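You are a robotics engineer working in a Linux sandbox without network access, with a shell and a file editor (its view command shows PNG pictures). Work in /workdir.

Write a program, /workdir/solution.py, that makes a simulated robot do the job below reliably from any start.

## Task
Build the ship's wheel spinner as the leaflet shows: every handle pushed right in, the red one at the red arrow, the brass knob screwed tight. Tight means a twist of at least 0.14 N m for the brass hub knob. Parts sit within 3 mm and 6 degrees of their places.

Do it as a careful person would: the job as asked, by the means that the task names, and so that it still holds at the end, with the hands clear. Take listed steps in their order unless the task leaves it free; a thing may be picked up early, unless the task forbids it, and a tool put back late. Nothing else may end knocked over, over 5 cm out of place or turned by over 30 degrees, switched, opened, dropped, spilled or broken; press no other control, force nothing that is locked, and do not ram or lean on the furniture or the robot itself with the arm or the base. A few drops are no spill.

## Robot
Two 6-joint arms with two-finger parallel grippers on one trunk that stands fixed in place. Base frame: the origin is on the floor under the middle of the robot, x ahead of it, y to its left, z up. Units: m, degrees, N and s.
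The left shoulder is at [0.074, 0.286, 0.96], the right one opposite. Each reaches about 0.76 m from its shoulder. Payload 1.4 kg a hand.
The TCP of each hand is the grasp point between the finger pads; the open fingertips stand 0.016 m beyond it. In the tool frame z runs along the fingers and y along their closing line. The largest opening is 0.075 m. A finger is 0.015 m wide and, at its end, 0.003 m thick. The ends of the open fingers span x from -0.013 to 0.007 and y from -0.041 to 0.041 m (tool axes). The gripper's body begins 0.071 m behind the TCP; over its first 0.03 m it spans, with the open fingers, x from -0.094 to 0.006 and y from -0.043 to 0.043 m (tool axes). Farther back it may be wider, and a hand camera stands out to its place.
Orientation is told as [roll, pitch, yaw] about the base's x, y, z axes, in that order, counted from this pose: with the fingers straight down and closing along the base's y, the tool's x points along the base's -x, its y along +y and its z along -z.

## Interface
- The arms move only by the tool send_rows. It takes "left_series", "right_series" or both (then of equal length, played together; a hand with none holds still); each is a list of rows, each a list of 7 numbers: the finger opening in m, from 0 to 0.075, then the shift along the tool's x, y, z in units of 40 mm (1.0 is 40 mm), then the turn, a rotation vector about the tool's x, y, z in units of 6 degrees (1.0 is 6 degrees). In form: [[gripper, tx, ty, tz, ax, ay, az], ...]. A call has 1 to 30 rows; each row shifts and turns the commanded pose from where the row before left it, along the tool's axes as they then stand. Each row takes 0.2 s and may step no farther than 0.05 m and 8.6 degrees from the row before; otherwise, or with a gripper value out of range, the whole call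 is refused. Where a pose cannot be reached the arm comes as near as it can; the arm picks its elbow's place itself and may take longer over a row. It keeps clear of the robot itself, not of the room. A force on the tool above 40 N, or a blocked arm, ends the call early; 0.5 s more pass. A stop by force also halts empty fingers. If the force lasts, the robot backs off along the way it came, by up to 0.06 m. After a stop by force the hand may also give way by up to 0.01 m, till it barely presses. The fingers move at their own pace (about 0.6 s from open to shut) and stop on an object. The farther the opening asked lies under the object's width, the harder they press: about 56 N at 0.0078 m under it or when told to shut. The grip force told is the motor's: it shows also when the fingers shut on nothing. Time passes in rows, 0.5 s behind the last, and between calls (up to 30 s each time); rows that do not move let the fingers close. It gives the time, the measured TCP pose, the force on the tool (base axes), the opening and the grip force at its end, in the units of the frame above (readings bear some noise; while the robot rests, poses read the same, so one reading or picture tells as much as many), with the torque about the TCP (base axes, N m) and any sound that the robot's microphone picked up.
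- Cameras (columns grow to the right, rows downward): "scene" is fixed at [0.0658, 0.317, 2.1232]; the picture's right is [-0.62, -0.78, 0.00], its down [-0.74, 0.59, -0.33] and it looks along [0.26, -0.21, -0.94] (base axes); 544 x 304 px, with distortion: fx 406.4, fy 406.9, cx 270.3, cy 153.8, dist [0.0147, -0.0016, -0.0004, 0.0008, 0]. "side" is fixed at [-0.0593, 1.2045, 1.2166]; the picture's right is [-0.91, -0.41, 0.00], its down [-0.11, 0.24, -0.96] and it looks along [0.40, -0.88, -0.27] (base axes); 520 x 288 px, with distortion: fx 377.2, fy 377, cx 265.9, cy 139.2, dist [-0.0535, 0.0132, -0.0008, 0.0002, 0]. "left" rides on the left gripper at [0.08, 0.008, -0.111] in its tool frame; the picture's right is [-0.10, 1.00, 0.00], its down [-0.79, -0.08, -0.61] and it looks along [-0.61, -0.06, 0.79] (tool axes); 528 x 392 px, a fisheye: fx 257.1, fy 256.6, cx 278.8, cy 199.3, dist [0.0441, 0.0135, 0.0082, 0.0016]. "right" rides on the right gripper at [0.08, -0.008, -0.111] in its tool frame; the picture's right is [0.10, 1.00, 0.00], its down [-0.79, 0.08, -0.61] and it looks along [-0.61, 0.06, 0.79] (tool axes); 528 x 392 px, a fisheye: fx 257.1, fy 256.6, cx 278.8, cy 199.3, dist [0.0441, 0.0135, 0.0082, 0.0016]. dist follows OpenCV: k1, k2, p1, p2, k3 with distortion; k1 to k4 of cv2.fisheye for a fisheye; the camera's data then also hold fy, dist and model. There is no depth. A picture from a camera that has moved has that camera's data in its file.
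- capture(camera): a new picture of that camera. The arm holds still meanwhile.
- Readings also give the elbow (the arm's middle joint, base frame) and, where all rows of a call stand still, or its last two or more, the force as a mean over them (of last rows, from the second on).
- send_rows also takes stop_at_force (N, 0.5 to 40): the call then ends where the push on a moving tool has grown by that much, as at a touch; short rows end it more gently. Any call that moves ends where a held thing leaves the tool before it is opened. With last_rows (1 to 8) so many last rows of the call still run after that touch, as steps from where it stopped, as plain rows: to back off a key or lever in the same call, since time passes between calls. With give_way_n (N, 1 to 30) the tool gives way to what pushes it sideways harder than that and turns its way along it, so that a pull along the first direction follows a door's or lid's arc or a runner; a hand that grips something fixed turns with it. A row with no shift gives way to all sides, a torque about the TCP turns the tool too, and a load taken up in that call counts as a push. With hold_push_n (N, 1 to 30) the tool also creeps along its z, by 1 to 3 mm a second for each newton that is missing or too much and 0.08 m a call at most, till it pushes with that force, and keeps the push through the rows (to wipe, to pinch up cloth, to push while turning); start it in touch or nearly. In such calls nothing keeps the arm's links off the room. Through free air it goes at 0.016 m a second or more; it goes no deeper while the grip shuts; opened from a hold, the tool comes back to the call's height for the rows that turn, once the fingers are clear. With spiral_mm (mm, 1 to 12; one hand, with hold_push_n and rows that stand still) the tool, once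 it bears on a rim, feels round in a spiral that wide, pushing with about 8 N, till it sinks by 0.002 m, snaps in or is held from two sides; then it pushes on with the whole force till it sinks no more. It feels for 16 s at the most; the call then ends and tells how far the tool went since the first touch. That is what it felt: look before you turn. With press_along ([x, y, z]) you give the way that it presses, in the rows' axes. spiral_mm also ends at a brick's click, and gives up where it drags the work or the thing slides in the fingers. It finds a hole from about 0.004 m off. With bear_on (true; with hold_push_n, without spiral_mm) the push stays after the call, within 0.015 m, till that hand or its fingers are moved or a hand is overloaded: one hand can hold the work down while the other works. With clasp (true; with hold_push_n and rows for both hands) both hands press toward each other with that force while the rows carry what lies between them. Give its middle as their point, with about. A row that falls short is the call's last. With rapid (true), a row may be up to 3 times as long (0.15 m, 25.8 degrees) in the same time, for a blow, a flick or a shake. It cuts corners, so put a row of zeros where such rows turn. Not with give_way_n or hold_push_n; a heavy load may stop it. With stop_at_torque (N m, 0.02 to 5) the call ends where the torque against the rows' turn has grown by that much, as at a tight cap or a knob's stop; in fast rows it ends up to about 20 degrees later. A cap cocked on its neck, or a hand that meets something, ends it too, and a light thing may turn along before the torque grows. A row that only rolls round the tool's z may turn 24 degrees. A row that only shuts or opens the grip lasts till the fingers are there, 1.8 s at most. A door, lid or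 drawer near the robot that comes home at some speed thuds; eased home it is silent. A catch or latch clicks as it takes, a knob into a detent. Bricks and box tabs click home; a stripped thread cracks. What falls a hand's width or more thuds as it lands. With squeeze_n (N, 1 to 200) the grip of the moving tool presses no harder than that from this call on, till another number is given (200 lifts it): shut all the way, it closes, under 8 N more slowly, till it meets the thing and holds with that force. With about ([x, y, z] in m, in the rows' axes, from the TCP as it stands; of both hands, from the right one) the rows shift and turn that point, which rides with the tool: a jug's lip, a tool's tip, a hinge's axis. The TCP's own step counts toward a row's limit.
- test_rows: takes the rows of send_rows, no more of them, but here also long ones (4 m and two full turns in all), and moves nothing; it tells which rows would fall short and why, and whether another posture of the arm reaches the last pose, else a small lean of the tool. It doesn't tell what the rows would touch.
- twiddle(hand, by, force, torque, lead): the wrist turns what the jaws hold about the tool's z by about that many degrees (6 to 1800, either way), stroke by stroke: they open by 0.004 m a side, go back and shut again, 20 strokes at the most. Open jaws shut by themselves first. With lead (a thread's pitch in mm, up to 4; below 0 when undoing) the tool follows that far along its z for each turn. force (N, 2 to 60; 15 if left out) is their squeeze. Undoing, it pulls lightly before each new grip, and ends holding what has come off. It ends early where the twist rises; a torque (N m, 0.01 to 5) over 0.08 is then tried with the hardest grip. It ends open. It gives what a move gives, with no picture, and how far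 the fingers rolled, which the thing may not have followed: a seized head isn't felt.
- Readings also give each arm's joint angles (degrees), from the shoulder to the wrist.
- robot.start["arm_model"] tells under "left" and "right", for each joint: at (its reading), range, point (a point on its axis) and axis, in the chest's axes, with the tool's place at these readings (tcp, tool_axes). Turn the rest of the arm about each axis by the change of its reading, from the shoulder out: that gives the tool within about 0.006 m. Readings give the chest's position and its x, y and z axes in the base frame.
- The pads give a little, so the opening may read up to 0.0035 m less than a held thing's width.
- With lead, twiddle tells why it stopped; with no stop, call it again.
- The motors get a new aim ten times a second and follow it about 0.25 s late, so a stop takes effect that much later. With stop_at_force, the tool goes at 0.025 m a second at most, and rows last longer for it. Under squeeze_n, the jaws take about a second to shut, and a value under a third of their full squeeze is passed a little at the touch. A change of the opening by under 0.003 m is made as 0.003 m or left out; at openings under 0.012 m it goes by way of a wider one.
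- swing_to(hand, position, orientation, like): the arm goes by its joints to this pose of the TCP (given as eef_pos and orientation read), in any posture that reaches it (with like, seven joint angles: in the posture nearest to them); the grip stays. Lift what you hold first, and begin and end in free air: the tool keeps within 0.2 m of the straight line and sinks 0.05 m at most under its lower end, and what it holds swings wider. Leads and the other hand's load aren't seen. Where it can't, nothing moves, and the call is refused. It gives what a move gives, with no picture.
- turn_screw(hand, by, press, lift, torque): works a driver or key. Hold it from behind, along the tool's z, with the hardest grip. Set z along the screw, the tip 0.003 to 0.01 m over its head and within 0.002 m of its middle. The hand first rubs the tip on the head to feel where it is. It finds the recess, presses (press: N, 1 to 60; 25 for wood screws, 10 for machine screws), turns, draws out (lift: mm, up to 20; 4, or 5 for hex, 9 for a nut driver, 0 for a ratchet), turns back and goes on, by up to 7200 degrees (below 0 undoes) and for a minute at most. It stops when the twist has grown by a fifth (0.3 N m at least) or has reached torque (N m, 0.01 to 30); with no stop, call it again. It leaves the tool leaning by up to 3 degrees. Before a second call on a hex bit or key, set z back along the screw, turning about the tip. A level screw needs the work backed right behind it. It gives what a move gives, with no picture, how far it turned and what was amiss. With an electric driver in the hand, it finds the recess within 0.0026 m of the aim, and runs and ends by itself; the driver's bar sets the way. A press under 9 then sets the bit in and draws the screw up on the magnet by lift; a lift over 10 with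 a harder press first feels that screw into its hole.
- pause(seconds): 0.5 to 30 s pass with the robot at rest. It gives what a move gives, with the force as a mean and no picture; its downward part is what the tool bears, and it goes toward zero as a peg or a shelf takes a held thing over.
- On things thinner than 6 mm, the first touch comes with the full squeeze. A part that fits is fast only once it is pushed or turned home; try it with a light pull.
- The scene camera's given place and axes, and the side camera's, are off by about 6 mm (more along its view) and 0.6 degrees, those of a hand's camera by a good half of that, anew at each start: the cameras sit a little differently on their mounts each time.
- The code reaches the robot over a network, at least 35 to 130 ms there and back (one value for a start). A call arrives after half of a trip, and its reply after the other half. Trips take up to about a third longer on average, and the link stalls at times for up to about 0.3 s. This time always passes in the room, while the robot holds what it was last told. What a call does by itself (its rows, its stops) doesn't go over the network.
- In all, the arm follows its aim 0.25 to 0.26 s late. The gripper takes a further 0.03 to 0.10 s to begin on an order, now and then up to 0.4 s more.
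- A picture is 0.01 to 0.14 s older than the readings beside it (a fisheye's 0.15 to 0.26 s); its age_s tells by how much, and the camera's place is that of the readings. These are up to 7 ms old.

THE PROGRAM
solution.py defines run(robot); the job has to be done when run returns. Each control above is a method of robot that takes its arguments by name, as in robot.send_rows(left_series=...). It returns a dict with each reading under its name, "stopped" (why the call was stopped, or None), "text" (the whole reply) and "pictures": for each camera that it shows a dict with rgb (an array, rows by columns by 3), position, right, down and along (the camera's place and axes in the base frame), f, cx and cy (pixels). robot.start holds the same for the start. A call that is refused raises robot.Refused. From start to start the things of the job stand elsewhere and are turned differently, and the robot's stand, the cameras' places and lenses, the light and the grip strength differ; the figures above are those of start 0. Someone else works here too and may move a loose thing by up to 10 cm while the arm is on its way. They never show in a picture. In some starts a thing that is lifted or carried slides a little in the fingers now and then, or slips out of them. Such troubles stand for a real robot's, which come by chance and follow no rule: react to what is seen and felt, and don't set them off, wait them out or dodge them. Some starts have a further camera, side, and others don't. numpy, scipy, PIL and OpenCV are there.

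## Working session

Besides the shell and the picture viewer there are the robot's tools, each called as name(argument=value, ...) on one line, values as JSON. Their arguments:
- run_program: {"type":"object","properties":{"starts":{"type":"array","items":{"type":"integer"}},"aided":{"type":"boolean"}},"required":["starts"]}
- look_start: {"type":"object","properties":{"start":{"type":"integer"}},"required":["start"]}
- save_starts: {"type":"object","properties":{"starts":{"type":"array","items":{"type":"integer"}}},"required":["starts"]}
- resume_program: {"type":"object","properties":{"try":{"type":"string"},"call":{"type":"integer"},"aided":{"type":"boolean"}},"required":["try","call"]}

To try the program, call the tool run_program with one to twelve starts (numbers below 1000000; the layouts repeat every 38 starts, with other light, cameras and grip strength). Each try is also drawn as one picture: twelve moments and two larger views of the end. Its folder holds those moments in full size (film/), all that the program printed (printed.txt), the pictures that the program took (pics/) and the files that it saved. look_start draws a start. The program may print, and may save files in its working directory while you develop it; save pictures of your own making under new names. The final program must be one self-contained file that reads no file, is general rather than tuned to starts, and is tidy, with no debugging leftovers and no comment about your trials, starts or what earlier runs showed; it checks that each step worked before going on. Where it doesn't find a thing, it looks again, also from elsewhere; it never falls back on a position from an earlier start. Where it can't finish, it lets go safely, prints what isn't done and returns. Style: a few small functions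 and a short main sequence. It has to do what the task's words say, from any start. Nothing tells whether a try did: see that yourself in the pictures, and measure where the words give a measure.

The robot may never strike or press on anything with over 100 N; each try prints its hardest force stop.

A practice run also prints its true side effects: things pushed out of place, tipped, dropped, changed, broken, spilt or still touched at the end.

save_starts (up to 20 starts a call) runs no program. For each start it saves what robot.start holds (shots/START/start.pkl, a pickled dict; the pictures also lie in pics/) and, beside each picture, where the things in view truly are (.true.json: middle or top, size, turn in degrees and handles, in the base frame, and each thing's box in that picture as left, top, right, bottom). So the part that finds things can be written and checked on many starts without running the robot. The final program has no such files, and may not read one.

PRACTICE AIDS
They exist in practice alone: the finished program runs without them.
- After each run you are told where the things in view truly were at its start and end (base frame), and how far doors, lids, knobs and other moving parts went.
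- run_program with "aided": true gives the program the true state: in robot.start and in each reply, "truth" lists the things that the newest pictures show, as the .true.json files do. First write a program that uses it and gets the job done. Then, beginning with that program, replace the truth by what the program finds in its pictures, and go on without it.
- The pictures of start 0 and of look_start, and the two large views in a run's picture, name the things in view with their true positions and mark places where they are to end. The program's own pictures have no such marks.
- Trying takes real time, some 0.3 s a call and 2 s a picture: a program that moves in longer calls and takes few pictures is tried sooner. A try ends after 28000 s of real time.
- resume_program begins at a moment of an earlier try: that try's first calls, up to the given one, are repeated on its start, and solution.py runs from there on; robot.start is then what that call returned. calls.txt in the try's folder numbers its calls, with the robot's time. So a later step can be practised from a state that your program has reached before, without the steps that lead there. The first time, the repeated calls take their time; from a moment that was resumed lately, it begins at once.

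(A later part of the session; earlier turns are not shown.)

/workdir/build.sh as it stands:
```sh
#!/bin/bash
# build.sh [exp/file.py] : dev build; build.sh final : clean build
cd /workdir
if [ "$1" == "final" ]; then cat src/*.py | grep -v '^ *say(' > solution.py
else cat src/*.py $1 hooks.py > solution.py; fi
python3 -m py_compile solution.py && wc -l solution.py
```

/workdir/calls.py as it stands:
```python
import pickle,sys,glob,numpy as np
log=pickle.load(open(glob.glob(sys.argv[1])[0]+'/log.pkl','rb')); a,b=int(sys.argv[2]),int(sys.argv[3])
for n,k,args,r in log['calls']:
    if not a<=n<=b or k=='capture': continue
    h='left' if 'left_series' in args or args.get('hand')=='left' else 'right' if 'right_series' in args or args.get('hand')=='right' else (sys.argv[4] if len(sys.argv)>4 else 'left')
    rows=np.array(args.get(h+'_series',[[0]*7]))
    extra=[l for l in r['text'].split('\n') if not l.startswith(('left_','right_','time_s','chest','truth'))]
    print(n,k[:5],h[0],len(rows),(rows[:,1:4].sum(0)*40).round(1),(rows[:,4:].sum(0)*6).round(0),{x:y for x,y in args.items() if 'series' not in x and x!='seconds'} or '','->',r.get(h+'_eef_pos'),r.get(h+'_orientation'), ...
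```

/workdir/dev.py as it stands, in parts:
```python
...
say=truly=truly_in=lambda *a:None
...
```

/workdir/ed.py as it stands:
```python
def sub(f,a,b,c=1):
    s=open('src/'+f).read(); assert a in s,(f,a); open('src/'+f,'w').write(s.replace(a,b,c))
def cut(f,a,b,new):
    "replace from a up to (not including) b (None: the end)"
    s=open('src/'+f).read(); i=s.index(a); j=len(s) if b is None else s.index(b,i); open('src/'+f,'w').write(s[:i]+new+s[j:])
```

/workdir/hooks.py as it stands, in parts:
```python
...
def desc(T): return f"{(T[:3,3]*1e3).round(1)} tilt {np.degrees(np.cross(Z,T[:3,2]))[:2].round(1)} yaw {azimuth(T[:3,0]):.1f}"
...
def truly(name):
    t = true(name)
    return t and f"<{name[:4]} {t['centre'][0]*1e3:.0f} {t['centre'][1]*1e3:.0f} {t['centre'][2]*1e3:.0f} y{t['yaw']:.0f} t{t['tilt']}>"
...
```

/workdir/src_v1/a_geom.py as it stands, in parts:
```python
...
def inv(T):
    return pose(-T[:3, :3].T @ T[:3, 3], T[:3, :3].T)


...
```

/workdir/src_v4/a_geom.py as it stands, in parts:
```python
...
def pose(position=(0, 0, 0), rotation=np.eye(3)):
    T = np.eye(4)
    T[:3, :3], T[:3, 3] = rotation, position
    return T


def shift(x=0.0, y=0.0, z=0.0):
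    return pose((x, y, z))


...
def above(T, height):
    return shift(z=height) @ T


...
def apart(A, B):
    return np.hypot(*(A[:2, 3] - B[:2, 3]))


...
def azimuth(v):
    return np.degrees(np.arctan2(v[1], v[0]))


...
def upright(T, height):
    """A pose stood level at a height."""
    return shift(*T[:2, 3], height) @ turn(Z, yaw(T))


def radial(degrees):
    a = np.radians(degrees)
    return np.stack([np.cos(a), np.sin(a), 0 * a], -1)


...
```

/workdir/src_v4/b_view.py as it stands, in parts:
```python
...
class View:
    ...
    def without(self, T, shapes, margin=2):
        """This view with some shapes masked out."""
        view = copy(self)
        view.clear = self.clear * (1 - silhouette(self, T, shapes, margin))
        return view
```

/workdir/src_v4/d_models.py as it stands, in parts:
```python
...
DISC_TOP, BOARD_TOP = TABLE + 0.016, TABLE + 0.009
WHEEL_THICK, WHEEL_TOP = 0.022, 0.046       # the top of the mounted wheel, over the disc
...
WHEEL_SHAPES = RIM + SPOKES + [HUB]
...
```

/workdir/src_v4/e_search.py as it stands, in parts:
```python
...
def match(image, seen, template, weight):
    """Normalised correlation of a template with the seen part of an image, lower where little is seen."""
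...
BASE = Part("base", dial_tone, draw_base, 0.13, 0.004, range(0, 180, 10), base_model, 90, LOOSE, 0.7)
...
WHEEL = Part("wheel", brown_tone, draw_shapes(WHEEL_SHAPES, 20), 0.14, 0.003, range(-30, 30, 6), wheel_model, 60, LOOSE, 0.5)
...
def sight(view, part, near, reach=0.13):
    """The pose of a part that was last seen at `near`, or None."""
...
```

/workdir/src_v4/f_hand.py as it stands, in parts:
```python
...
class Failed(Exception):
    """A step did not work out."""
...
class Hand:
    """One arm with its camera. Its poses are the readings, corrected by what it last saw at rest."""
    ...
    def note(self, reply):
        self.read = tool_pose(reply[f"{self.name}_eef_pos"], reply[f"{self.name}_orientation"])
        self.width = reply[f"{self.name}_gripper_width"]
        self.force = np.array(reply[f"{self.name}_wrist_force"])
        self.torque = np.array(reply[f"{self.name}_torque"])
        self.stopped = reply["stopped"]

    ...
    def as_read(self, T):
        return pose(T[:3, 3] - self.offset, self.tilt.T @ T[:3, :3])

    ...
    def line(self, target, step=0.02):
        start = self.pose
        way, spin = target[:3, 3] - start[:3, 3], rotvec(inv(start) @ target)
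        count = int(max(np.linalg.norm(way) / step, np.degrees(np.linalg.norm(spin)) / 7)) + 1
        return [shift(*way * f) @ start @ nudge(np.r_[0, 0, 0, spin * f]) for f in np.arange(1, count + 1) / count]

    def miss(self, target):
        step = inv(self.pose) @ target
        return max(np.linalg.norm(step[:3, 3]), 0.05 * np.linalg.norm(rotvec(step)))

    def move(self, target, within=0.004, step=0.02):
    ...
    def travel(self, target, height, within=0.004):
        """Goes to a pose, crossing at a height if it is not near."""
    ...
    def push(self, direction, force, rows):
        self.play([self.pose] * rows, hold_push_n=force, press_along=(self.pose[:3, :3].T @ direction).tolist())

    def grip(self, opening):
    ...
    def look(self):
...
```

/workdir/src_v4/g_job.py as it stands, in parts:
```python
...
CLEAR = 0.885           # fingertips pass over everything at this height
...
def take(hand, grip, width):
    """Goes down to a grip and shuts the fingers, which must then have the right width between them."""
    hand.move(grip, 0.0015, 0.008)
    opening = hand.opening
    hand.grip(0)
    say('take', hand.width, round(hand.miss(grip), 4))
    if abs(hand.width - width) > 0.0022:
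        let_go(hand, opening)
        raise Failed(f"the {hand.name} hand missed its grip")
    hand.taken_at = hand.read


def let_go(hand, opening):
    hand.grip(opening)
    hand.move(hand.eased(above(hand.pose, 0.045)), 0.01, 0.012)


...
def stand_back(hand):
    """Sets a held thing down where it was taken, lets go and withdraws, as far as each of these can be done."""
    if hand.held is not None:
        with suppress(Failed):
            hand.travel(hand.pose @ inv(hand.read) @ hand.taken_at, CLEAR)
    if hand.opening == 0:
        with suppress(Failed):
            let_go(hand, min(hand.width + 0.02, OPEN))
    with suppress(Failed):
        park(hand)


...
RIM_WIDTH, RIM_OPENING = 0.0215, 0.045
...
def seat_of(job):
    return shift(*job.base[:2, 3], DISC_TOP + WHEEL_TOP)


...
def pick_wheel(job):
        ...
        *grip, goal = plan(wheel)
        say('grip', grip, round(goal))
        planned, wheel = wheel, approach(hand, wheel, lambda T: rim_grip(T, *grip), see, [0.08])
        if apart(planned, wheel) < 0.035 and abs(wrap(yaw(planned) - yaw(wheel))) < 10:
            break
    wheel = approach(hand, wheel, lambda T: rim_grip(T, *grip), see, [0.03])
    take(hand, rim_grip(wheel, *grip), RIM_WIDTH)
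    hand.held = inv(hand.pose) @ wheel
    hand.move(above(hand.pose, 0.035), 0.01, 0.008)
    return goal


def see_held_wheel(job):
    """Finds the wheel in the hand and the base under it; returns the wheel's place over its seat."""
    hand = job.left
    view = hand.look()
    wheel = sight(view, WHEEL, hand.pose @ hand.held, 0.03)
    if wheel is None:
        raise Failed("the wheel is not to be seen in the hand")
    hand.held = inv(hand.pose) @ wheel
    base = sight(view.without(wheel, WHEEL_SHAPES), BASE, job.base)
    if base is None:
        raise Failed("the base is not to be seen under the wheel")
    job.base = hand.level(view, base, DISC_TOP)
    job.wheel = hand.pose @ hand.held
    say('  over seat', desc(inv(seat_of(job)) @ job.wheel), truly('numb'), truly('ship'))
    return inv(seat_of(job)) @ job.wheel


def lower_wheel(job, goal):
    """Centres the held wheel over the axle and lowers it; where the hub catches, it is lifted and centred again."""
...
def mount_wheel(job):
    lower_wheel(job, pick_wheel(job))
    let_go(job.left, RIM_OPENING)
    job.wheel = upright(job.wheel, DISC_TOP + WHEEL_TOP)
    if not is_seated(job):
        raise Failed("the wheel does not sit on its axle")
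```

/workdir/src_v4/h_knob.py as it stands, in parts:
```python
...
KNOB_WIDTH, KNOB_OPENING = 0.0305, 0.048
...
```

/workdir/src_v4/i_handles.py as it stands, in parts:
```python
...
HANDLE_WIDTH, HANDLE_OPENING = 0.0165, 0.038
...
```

```bash
cd /workdir && python3 calls.py runs/031_start91 14 40 left 100 | cut -c1-220
```

```text
15 send_ l 3 [14.4 -0.9 48.6] [-0.  0.  1.]  -> [0.3995, 0.3641, 0.8184] [-1.0, -19.8, 23.3] [-2.3, -0.2, 2.9] [-0.02, 0.08, -0.03] 0.045 left joints allow a turn about the tool's z of: [130.0, -110.0]
16 pause l 1 [0 0 0] [0 0 0]  -> [0.3994, 0.3641, 0.8183] [-1.0, -19.8, 23.3] [-0.4, 0.5, 2.5] [-0.04, 0.04, -0.03] 0.045 
18 send_ l 4 [11.2  0.9 26.8] [-0.  0.  0.]  -> [0.3978, 0.3641, 0.7893] [-0.4, -19.8, 23.1] [-0.1, 1.0, 2.0] [-0.07, 0.07, -0.02] 0.045 left joints allow a turn about the tool's z of: [130.0, -110.0]
19 send_ l 3 [0. 0. 0.] [-0.  0.  0.]  -> [0.3974, 0.3655, 0.7886] [-0.2, -19.7, 23.1] [-4.2, -0.7, 2.4] [0.09, -0.03, 0.07] 0.0217 left joints allow a turn about the tool's z of: [130.0, -110.0]
20 send_ l 5 [-11.8  -0.1 -33. ] [-0. -0. -0.]  -> [0.3963, 0.3652, 0.8218] [0.1, -19.2, 23.0] [0.8, 0.7, -5.4] [0.06, -0.03, -0.01] 0.0194 left joints allow a turn about the tool's z of: [130.0, -110.0]
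21 send_ l 4 [-20.5   0.1 -59. ] [ 0. -0. -0.]  -> [0.3952, 0.3651, 0.8837] [0.1, -19.2, 23.1] [1.3, -0.3, -4.4] [0.09, -0.01, 0.0] 0.0194 left joints allow a turn about the tool's z of: [130.0, -110.0]
22 send_ l 16 [ -87.4 -292.7   36.6] [13. -1. 34.]  -> [0.5244, 0.0805, 0.8813] [0.5, -20.3, -12.9] [-10.4, 5.0, -3.5] [0.1, -0.08, 0.06] 0.0194 left joints allow a turn about the tool's z of: [130.0, -100.0]
23 pause l 1 [0 0 0] [0 0 0]  -> [0.5244, 0.0803, 0.8816] [0.5, -20.3, -12.9] [-7.3, 3.8, -3.4] [0.11, -0.11, 0.05] 0.0194 
25 send_ l 16 [ 97.3 289.7 -37.9] [-12.   1. -34.]  -> [0.3984, 0.3671, 0.8802] [0.1, -19.0, 22.5] [0.7, -1.5, -2.6] [0.16, 0.03, 0.1] 0.0194 left joints allow a turn about the tool's z of: [130.0, -110.0]
26 send_ l 5 [30.1 -0.3 83.8] [ 0. -1. -1.]  -> [0.398, 0.3658, 0.7999] [-0.3, -19.4, 22.9] [-6.1, -0.4, 28.3] [-0.02, 0.15, -0.04] 0.0194 left joints allow a turn about the tool's z of: [130.0, -110.0]
27 send_ l 1 [2.8 0.8 8.3] [-0. -0. -0.]  -> [0.3989, 0.3665, 0.8029] [-0.3, -20.0, 23.0] [-4.7, -1.0, 17.1] [-0.14, 0.02, -0.02] 0.0195 left joints allow a turn about the tool's z of: [130.0, -110.0] stops so far: 1, th
28 send_ l 3 [ 0. -0.  0.] [-0.  0.  0.]  -> [0.3999, 0.3668, 0.8046] [-0.3, -20.2, 23.0] [-0.1, 0.7, -0.1] [-0.01, 0.0, 0.04] 0.0395 left joints allow a turn about the tool's z of: [130.0, -110.0] stops so far: 1, the h
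29 send_ l 4 [-15.5  -0.2 -42.2] [-0. -0. -0.]  -> [0.3968, 0.3656, 0.8417] [-0.2, -19.2, 22.9] [2.8, 1.1, -2.6] [0.0, -0.08, -0.01] 0.0395 left joints allow a turn about the tool's z of: [130.0, -110.0] stops so far: 1,
30 send_ l 3 [-14.   -0.1 -40.2] [-0. -0. -0.]  -> [0.3971, 0.3655, 0.8838] [-0.2, -19.1, 23.0] [-2.5, -0.3, -2.5] [-0.01, -0.06, 0.0] 0.0395 left joints allow a turn about the tool's z of: [130.0, -110.0] stops so far: 
31 send_ l 7 [ 69.1 -46.1 -86.5] [ 6.  9. 22.]  -> [0.3197, 0.3008, 0.9501] [-0.4, -10.0, 0.4] [-3.4, 1.0, -2.6] [0.01, -0.07, 0.04] 0.0395 left joints allow a turn about the tool's z of: [120.0, -120.0] stops so far: 1,
32 send_ l 6 [-110.3   -3.7   27. ] [0. 0. 1.]  -> [0.4331, 0.2953, 0.9439] [-0.8, -10.0, -0.6] [-7.1, 0.9, -2.7] [0.05, -0.03, 0.01] 0.0455 left joints allow a turn about the tool's z of: [120.0, -120.0] stops so far: 1
33 pause l 1 [0 0 0] [0 0 0]  -> [0.4332, 0.2953, 0.944] [-0.8, -10.0, -0.6] [-5.2, -0.1, -1.6] [0.0, -0.03, 0.02] 0.0455 stops so far: 1, the hardest at 50 N
35 send_ l 5 [39.7 75.4 50.9] [ -4. -14. -16.]  -> [0.3998, 0.3667, 0.8815] [-1.4, -23.7, 16.0] [4.2, 1.1, 0.0] [0.01, 0.05, -0.07] 0.0455 left joints allow a turn about the tool's z of: [130.0, -120.0] stops so far: 1, 
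36 send_ l 1 [ 3.9  0.5 12.4] [-0. -0. -0.]  -> [0.4012, 0.368, 0.8693] [-1.6, -24.1, 16.4] [2.0, 0.5, 1.7] [-0.01, 0.12, -0.01] 0.0455 left joints allow a turn about the tool's z of: [130.0, -120.0] stops so far: 1, the
37 pause l 1 [0 0 0] [0 0 0]  -> [0.401, 0.3678, 0.869] [-1.6, -24.1, 16.4] [0.0, 0.2, 1.6] [0.0, 0.06, -0.05] 0.0455 stops so far: 1, the hardest at 50 N
39 send_ l 3 [21.9  0.8 45.2] [-1. -1.  0.]  -> [0.4013, 0.3671, 0.8193] [-1.1, -25.1, 16.2] [1.0, 1.6, 2.8] [-0.07, 0.05, 0.0] 0.0455 left joints allow a turn about the tool's z of: [130.0, -120.0] stops so far: 1, the 
40 pause l 1 [0 0 0] [0 0 0]  -> [0.4012, 0.367, 0.8192] [-1.1, -25.0, 16.2] [-0.9, 0.7, 3.0] [-0.02, 0.04, -0.02] 0.0455 stops so far: 1, the hardest at 50 N
```

```bash
cd /workdir && cat > /tmp/e.py <<'E'
from ed import *
sub('g_job.py','''    hand.move(grip, 0.0015, 0.008)
    opening = hand.opening
''','''    for within in (0.0015, 0.0025):
        if hand.miss(grip) > within:
            hand.move(grip, within, 0.008)
    opening = hand.opening
''')
sub('g_job.py','''            hand.travel(hand.pose @ inv(hand.read) @ hand.taken_at, CLEAR)
''','''            hand.travel(above(hand.pose @ inv(hand.read) @ hand.taken_at, 0.02), CLEAR, 0.002)
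            hand.push(-Z, 3, 10)
''')
sub('g_job.py','''    hand.move(above(hand.pose, 0.035), 0.01, 0.008)
    return goal


def see_held_wheel(job):
    """Finds the wheel in the hand and the base under it; returns the wheel's place over its seat."""
    hand = job.left
    view = hand.look()
    wheel = sight(view, WHEEL, hand.pose @ hand.held, 0.03)
    if wheel is None:
        raise Failed("the wheel is not to be seen in the hand")
    hand.held = inv(hand.pose) @ wheel
    base = sight(view.without(wheel, WHEEL_SHAPES), BASE, job.base)
''','''    hand.move(above(hand.pose, 0.035), 0.01, 0.008)
    check_held_wheel(hand)
    return goal


def check_held_wheel(hand):
    """Finds the wheel in the hand, where the fingertips must still reach well down its rim; returns the view."""
    view = hand.look()
    wheel = sight(view, WHEEL, hand.pose @ hand.held, 0.03)
    say('  rim grip', hand.width, wheel is not None and (inv(wheel) @ hand.pose @ shift(z=0.016))[2, 3])
    if wheel is None or (inv(wheel) @ hand.pose @ shift(z=0.016))[2, 3] > -0.008:
        raise Failed("the wheel has slid in the fingers")
    hand.held = inv(hand.pose) @ wheel
    return view


def see_held_wheel(job):
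    """Finds the wheel in the hand and the base under it; returns the wheel's place over its seat."""
    hand = job.left
    view = check_held_wheel(hand)
    base = sight(view.without(hand.pose @ hand.held, WHEEL_SHAPES), BASE, job.base)
''')
E
PYTHONPATH=. python3 /tmp/e.py; cat exp/tight.py; ls exp; cat dev.py | head -60
```

```text
def run(robot):
    RUN, N = CASE
    log = _pk.load(open(f'/workdir/runs/{RUN}/log.pkl', 'rb'))
    job = saved_job(robot, RUN, max(k for k in log['jobs'] if k <= N))
    (L, R), _ = restore(robot, RUN, N)
    hand = job.left
    hand.tilt, hand.offset, hand.opening = L.tilt, L.offset, L.opening
    F = [f for f in log['fits'] if f['tag'][0] <= N]
    base, wheel = [[f for f in F if f['model'] == m and f['joint']][-1]['T'] for m in ('base_model', 'wheel_model')]
    job.base = upright(base, DISC_TOP); job.wheel = job.base @ inv(base) @ wheel
    job.knob = on_axle(job, 0.048)
    see_knob_on_stud(job)
    hand.move(knob_grip(job.knob, hand.bearing(job.base), 15), 0.002)
    hand.grip(0)
    def rel():
        robot.capture(camera='left')
        return f"knob-base {wrap(true('brass')['yaw'] - true('numb')['yaw']):.0f} base {true('numb')['yaw']}"
    say('start', rel(), hand.torque)
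    for k in range(14):
        hand.play([about(job.base, a) @ hand.pose for a in (1, 2, 3)] + [about(job.base, 3) @ hand.pose] * 2)
        say('back', round(azimuth(-hand.pose[:3, 0]), 1), rel(), hand.torque, hand.force)
    for k in range(14):
        hand.play([about(job.base, -a) @ hand.pose for a in (1, 2, 3)] + [about(job.base, -3) @ hand.pose] * 2)
        say('fore', round(azimuth(-hand.pose[:3, 0]), 1), rel(), hand.torque, hand.force)
CASE = '031_start111', 256
handle.py
insert.py
knob.py
peck.py
screw.py
screw2.py
spiral.py
steps.py
stud.py
survey.py
tight.py
under.py
wheel.py
import pickle, glob, json, sys
for f in sorted(glob.glob('/workdir/src/[a-y]_*.py')): exec(open(f).read())
say=truly=truly_in=lambda *a:None
np.set_printoptions(precision=4,suppress=True,linewidth=160)
def loadpic(path):
    d=json.load(open(path[:-4]+'.json')); d['rgb']=cv2.imread(path)[...,::-1].copy(); return d
def draw(view,pts_list,s=3,crop=None,colors=None,flip=False):
    im=cv2.resize(view.rgb[...,::-1].astype(np.uint8),None,fx=s,fy=s,interpolation=cv2.INTER_CUBIC)
    for i,uv in enumerate(pts_list):
        c=(colors or [(0,255,0),(255,0,255),(0,255,255),(255,255,0)])[i%4]
        for u in uv:
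            if np.all(np.abs(u)<5000): cv2.circle(im,(int(round((u[0]+.5)*s-.5)),int(round((u[1]+.5)*s-.5))),1 if s>=3 else 0,c,-1)
    if crop is not None:
        x0,y0,x1,y1=[int(v)*s for v in crop]
        im=cv2.copyMakeBorder(im,200*s,200*s,200*s,200*s,0)[y0+200*s:y1+200*s,x0+200*s:x1+200*s]
    return im[::-1,::-1] if flip else im
def grid(ims,cols,path='v/a.png'):
    ims=list(ims)
    h=max(i.shape[0] for i in ims); w=max(i.shape[1] for i in ims)
    ims=[cv2.copyMakeBorder(np.ascontiguousarray(i),0,h-i.shape[0],0,w-i.shape[1],0) for i in ims]
    while len(ims)%cols: ims.append(np.zeros_like(ims[0]))
    cv2.imwrite(path,np.vstack([np.hstack(ims[i:i+cols]) for i in range(0,len(ims),cols)]))
def rect(v,T,xr,yr,ppm=12,gridmm=5):
    xs=np.arange(xr[0],xr[1],1/ppm)/1000; ys=np.arange(yr[1],yr[0],-1/ppm)/1000
    x,y=np.meshgrid(xs,ys); px=v.project(apply(T,np.stack([x,y,0*x],-1))).astype(np.float32)
    im=np.clip(cv2.remap(v.rgb,px,None,cv2.INTER_CUBIC)[...,::-1],0,255).astype(np.uint8).copy()
    if gridmm:
      ov=im.copy()
      for g in range(-300,300,gridmm):
        u=int(round((g-xr[0])*ppm)); w=int(round((yr[1]-g)*ppm))
        cv2.line(ov,(u,0),(u,9999),(0,255,0),1); cv2.line(ov,(0,w),(9999,w),(0,255,0),1)
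      im=cv2.addWeighted(im,.75,ov,.25,0)
      for g in range(-300,300,gridmm*2):
        u=int(round((g-xr[0])*ppm)); w=int(round((yr[1]-g)*ppm))
        cv2.putText(im,str(g),(u,12),0,.4,(0,255,255),1); cv2.putText(im,str(g),(0,w),0,.4,(0,255,255),1)
    return im
def facing(v,T):
    c=apply(inv(T),v.pose[:3,3]); return T@turn(Z,azimuth(c)+90)@turn(X,90)
def overlay(v,T,model,s=3,crop=None,flip=False):
    p,e,n,g=seek_edges(v,T,model(v,T),2)
    uv=v.project(apply(T,p)); m=g&(abs(np.sum((uv-e)*n,1))<.8)
    return draw(v,[uv[m],uv[~m]],s,crop,flip=flip)
def nominal(h):
    s=1 if h=='left' else -1
    R=np.column_stack([[-.0975*s,.9952,0],[-.786,-.0775*s,-.6134],[-.6105,-.0595*s,.7898]])
    return pose((.0805,.008*s,-.1107),Rotation.from_matrix(R).as_matrix())
def calib(pic,h):
    v=View(pic); v.pose=nominal(h)
    R=[fit(v,shift(*d),fingers_model,[.005]*3+[.3]*3,(10,6,3,2)) for d in [(0,0,0),(.003,0,-.004),(-.003,0,.004),(0,.003,0),(0,-.003,0)]]
    T,q=max(R,key=lambda r:r[1])
    return inv(T)@v.pose,q
def handview(pic,h,mount,w=.075):
    v=View(pic); tool=v.pose@inv(nominal(h)); v.pose=tool@mount
    v.clear=1-silhouette(v,tool,gripper_shapes(w),3)
    yy,xx=np.indices(v.clear.shape); v.clear[np.hypot(xx-v.middle[0],yy-v.middle[1])>300]=0
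    v.clear[:3]=0;v.clear[-3:]=0;v.clear[:,:3]=0;v.clear[:,-3:]=0
    return v
def desc(T): return f"{T[:3,3]*1e3} tilt {np.degrees(np.cross(Z,T[:3,2]))[:2].round(1)} yaw {azimuth(T[:3,0]):.1f}"
import time
class Run:
```

```bash
cd /workdir && cat > /tmp/e.py <<'E'
from ed import *
sub('g_job.py','''    job.wheel = hand.pose @ hand.held
    say('  over seat', desc(inv(seat_of(job)) @ job.wheel), truly('numb'), truly('ship'))
    return inv(seat_of(job)) @ job.wheel
''','''    say('  over seat', desc(inv(seat_of(job)) @ hand.pose @ hand.held), truly('numb'), truly('ship'))
    return inv(seat_of(job)) @ hand.pose @ hand.held
''')
sub('g_job.py','''    let_go(job.left, RIM_OPENING)
    job.wheel = upright(job.wheel, DISC_TOP + WHEEL_TOP)
''','''    job.wheel = upright(job.left.pose @ job.left.held, DISC_TOP + WHEEL_TOP)
    let_go(job.left, RIM_OPENING)
''')
E
PYTHONPATH=. python3 /tmp/e.py; ls runs | awk -F_ '{print $1}' | uniq -c | tail -15; cat > /tmp/s.py <<'E'
import glob,re,numpy as np
for d in sorted(glob.glob('runs/0[23]*')):
    try: L=open(d+'/log.txt').read().split('\n')
    except: continue
    prev=None
    for l in L:
        if '== ' in l: prev=None
        m=re.match(r'#(\d+) +in hand ([\d.]+) \[([^\]]*)\] tilt \[([^\]]*)\]',l)
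        if m:
            v=np.array(m[3].split(),float); t=np.array(m[4].split(),float)
            if prev is None and (abs(v).max()>2.8 or abs(t).max()>5 or float(m[2])<.4): print(d[5:],l)
            prev=v
E
python3 /tmp/s.py | tail -40
```

```text
      1 018
      1 019
      1 020
      1 021
      1 022
      4 023
      8 024
      5 025
      1 026
     12 027
      1 028
      1 029
      1 030
     12 031
      1 032
027_start46 #673     in hand 0.34 [0.7 0.  0.2] tilt [ 0.  -0.7] yaw -0.0
027_start46 #833     in hand 0.33 [0.  0.  0.1] tilt [ 0.  -0.4] yaw 0.0
027_start71 #556     in hand 0.25 [0.2 0.  0.4] tilt [ 0.  -0.9] yaw -0.0
027_start71 #605     in hand 0.32 [0.1 0.  0.1] tilt [-0.   0.3] yaw 0.0
027_start72 #667     in hand 0.37 [-0.8 -0.   0.2] tilt [0.  0.2] yaw 0.0
031_start109 #336     in hand 0.3 [0.7 0.  0.7] tilt [-0.  -1.5] yaw 0.0
031_start109 #566     in hand 0.34 [0.2 0.  0.4] tilt [-0.   1.1] yaw -0.0
031_start79 #533     in hand 0.34 [ 0.9 -0.   0.8] tilt [-0.   0.3] yaw 0.0
031_start79 #583     in hand 0.37 [0.8 0.  0.2] tilt [-0.   0.1] yaw 0.0
031_start90 #429     in hand 0.37 [0.7 0.  0.4] tilt [-0.   0.3] yaw 0.0
```

```bash
cd /workdir && ls shots | sort -n | tr '\n' ' '; cat > exp/faults.py <<'E'


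# ======== fault injection
import glob as _glob
FAULTS = {
    0: [('wheel', 'lift'), ('knob', 0.5), (0, 'lift'), (2, 0.5)],
    1: [('wheel', 0.45), (0, 0.5), (3, 'hole')],
    2: [('wheel', 0.95), (1, 'hole')],
    3: [('knob', 0.95), (0, 'hole'), (1, 'lift')],
    4: [('wheel', 'slide'), ('knob', 0.25), (0, 0.9), (4, 0.25)],
    5: [('knob', 0.7), (1, 0.75), (2, 'lift')],
    6: [('wheel', 0.2), (0, 0.3), (5, 'hole')],
    7: [('knob', 'stud'), (0, 'slide'), (1, 'along'), (2, 'hole')],
    9: [('wheel', 'seat'), (0, 'along'), (1, 'slide'), (3, 0.6)],
    10: [('knob', 'slide'), (0, 'lift'), (1, 0.1), (2, 0.95)],
    11: [('wheel', 0.7), ('knob', 'lift'), (1, 0.4)],
    12: [('knob', 0.85), (0, 0.7), (1, 'hole')],
}
_S = dict(todo=None, now=None)
_attempt0 = attempt
def attempt(job, step):
    if _S['todo'] is None:
        here = job.left.robot.start['left_eef_pos']
        start = [int(p.split('/')[-2]) for p in _glob.glob('/workdir/shots/*/start.pkl')
                 if np.allclose(_pk.load(open(p, 'rb'))['left_eef_pos'], here, atol=3e-4)]
        _S['todo'] = dict(FAULTS.get(start[0], [])); say('faults', start, _S['todo'])
    _S['job'] = job
    _S['now'] = _S['todo'].pop({'mount_wheel': 'wheel', 'fit_knob': 'knob', 'fit_handle': job.handles}.get(step.__name__), None)
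    return _attempt0(job, step)
def _drop(hand):
    say('INJECT drop', _S['now'], desc(hand.pose @ hand.held)); _S['now'] = None
    hand.robot.send_rows(**{f'{hand.name}_series': [[hand.width + 0.014, 0, 0, 0, 0, 0, 0]] * 3})
    hand.note(hand.robot.send_rows(**{f'{hand.name}_series': [[0, 0, 0, 0, 0, 0, 0]] * 3}))
_play = Hand.play
def _play2(self, path, **options):
    f = _S['now']
    if f is not None and self.held is not None:
        up = self.read[2, 3] - self.taken_at[2, 3]
        if f == 'lift' and path[-1][2, 3] - self.pose[2, 3] > 0.015:
            _play(self, [above(self.pose, 0.007), above(self.pose, 0.014)]); _drop(self); path = self.line(path[-1])
        elif isinstance(f, float) and apart(path[-1], self.pose) > 0.06 and (self.name == 'left' or _S['job'].wheel[2, 3] > 0.8 and _S['job'].handles >= 0):
            k = max(1, int(round(f * len(path))))
            _play(self, path[:k]); _drop(self); path = self.line(path[-1])
        elif f in ('hole', 'stud') and 'hold_push_n' in options and (f == 'hole' or self.name == 'left'):
            if f == 'stud': _play(self, [shift(0.006, 0.004, 0.004) @ self.pose])
            _drop(self); path = [self.pose] * 3; options = {}
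        elif f == 'seat' and apart(self.pose @ self.held, _S['job'].base) < 0.003 and path[-1][2, 3] < self.pose[2, 3] - 0.013 and (self.pose @ self.held)[2, 3] < 0.855:
            _play(self, [shift(0.005, 0.002, 0) @ self.pose] * 2); _drop(self); path = [self.pose] * 3
    return _play(self, path, **options)
Hand.play = _play2
_take = take
def take(hand, grip, width):
    f = _S['now']
    if f not in ('slide', 'along') or width == RIM_WIDTH and _S['job'].wheel[2, 3] > 0.81:
        return _take(hand, grip, width)
    _S['now'] = None
    off = {RIM_WIDTH: 0.010, KNOB_WIDTH: 0.005, HANDLE_WIDTH: 0.004}[width] * Z if f == 'slide' else -0.007 * radial(azimuth(-grip[:3, 0]))
    say('INJECT', f, off)
    _take(hand, shift(*off) @ grip, width)
    hand.offset -= off
    _S['undo'] = off
    hand.taken_at = hand.as_read(hand.pose) @ np.eye(4)
    _move = hand.move
    def move(*a, **k):
        hand.offset += off; del hand.move
        return _move(*a, **k)
    hand.move = move
E
./build.sh exp/faults.py
```

```text
0 1 2 3 4 5 6 7 8 9 10 11 12 13 14 15 16 17 18 19 20 21 22 23 24 25 26 27 28 29 30 31 32 33 34 35 36 37 1623 solution.py
```

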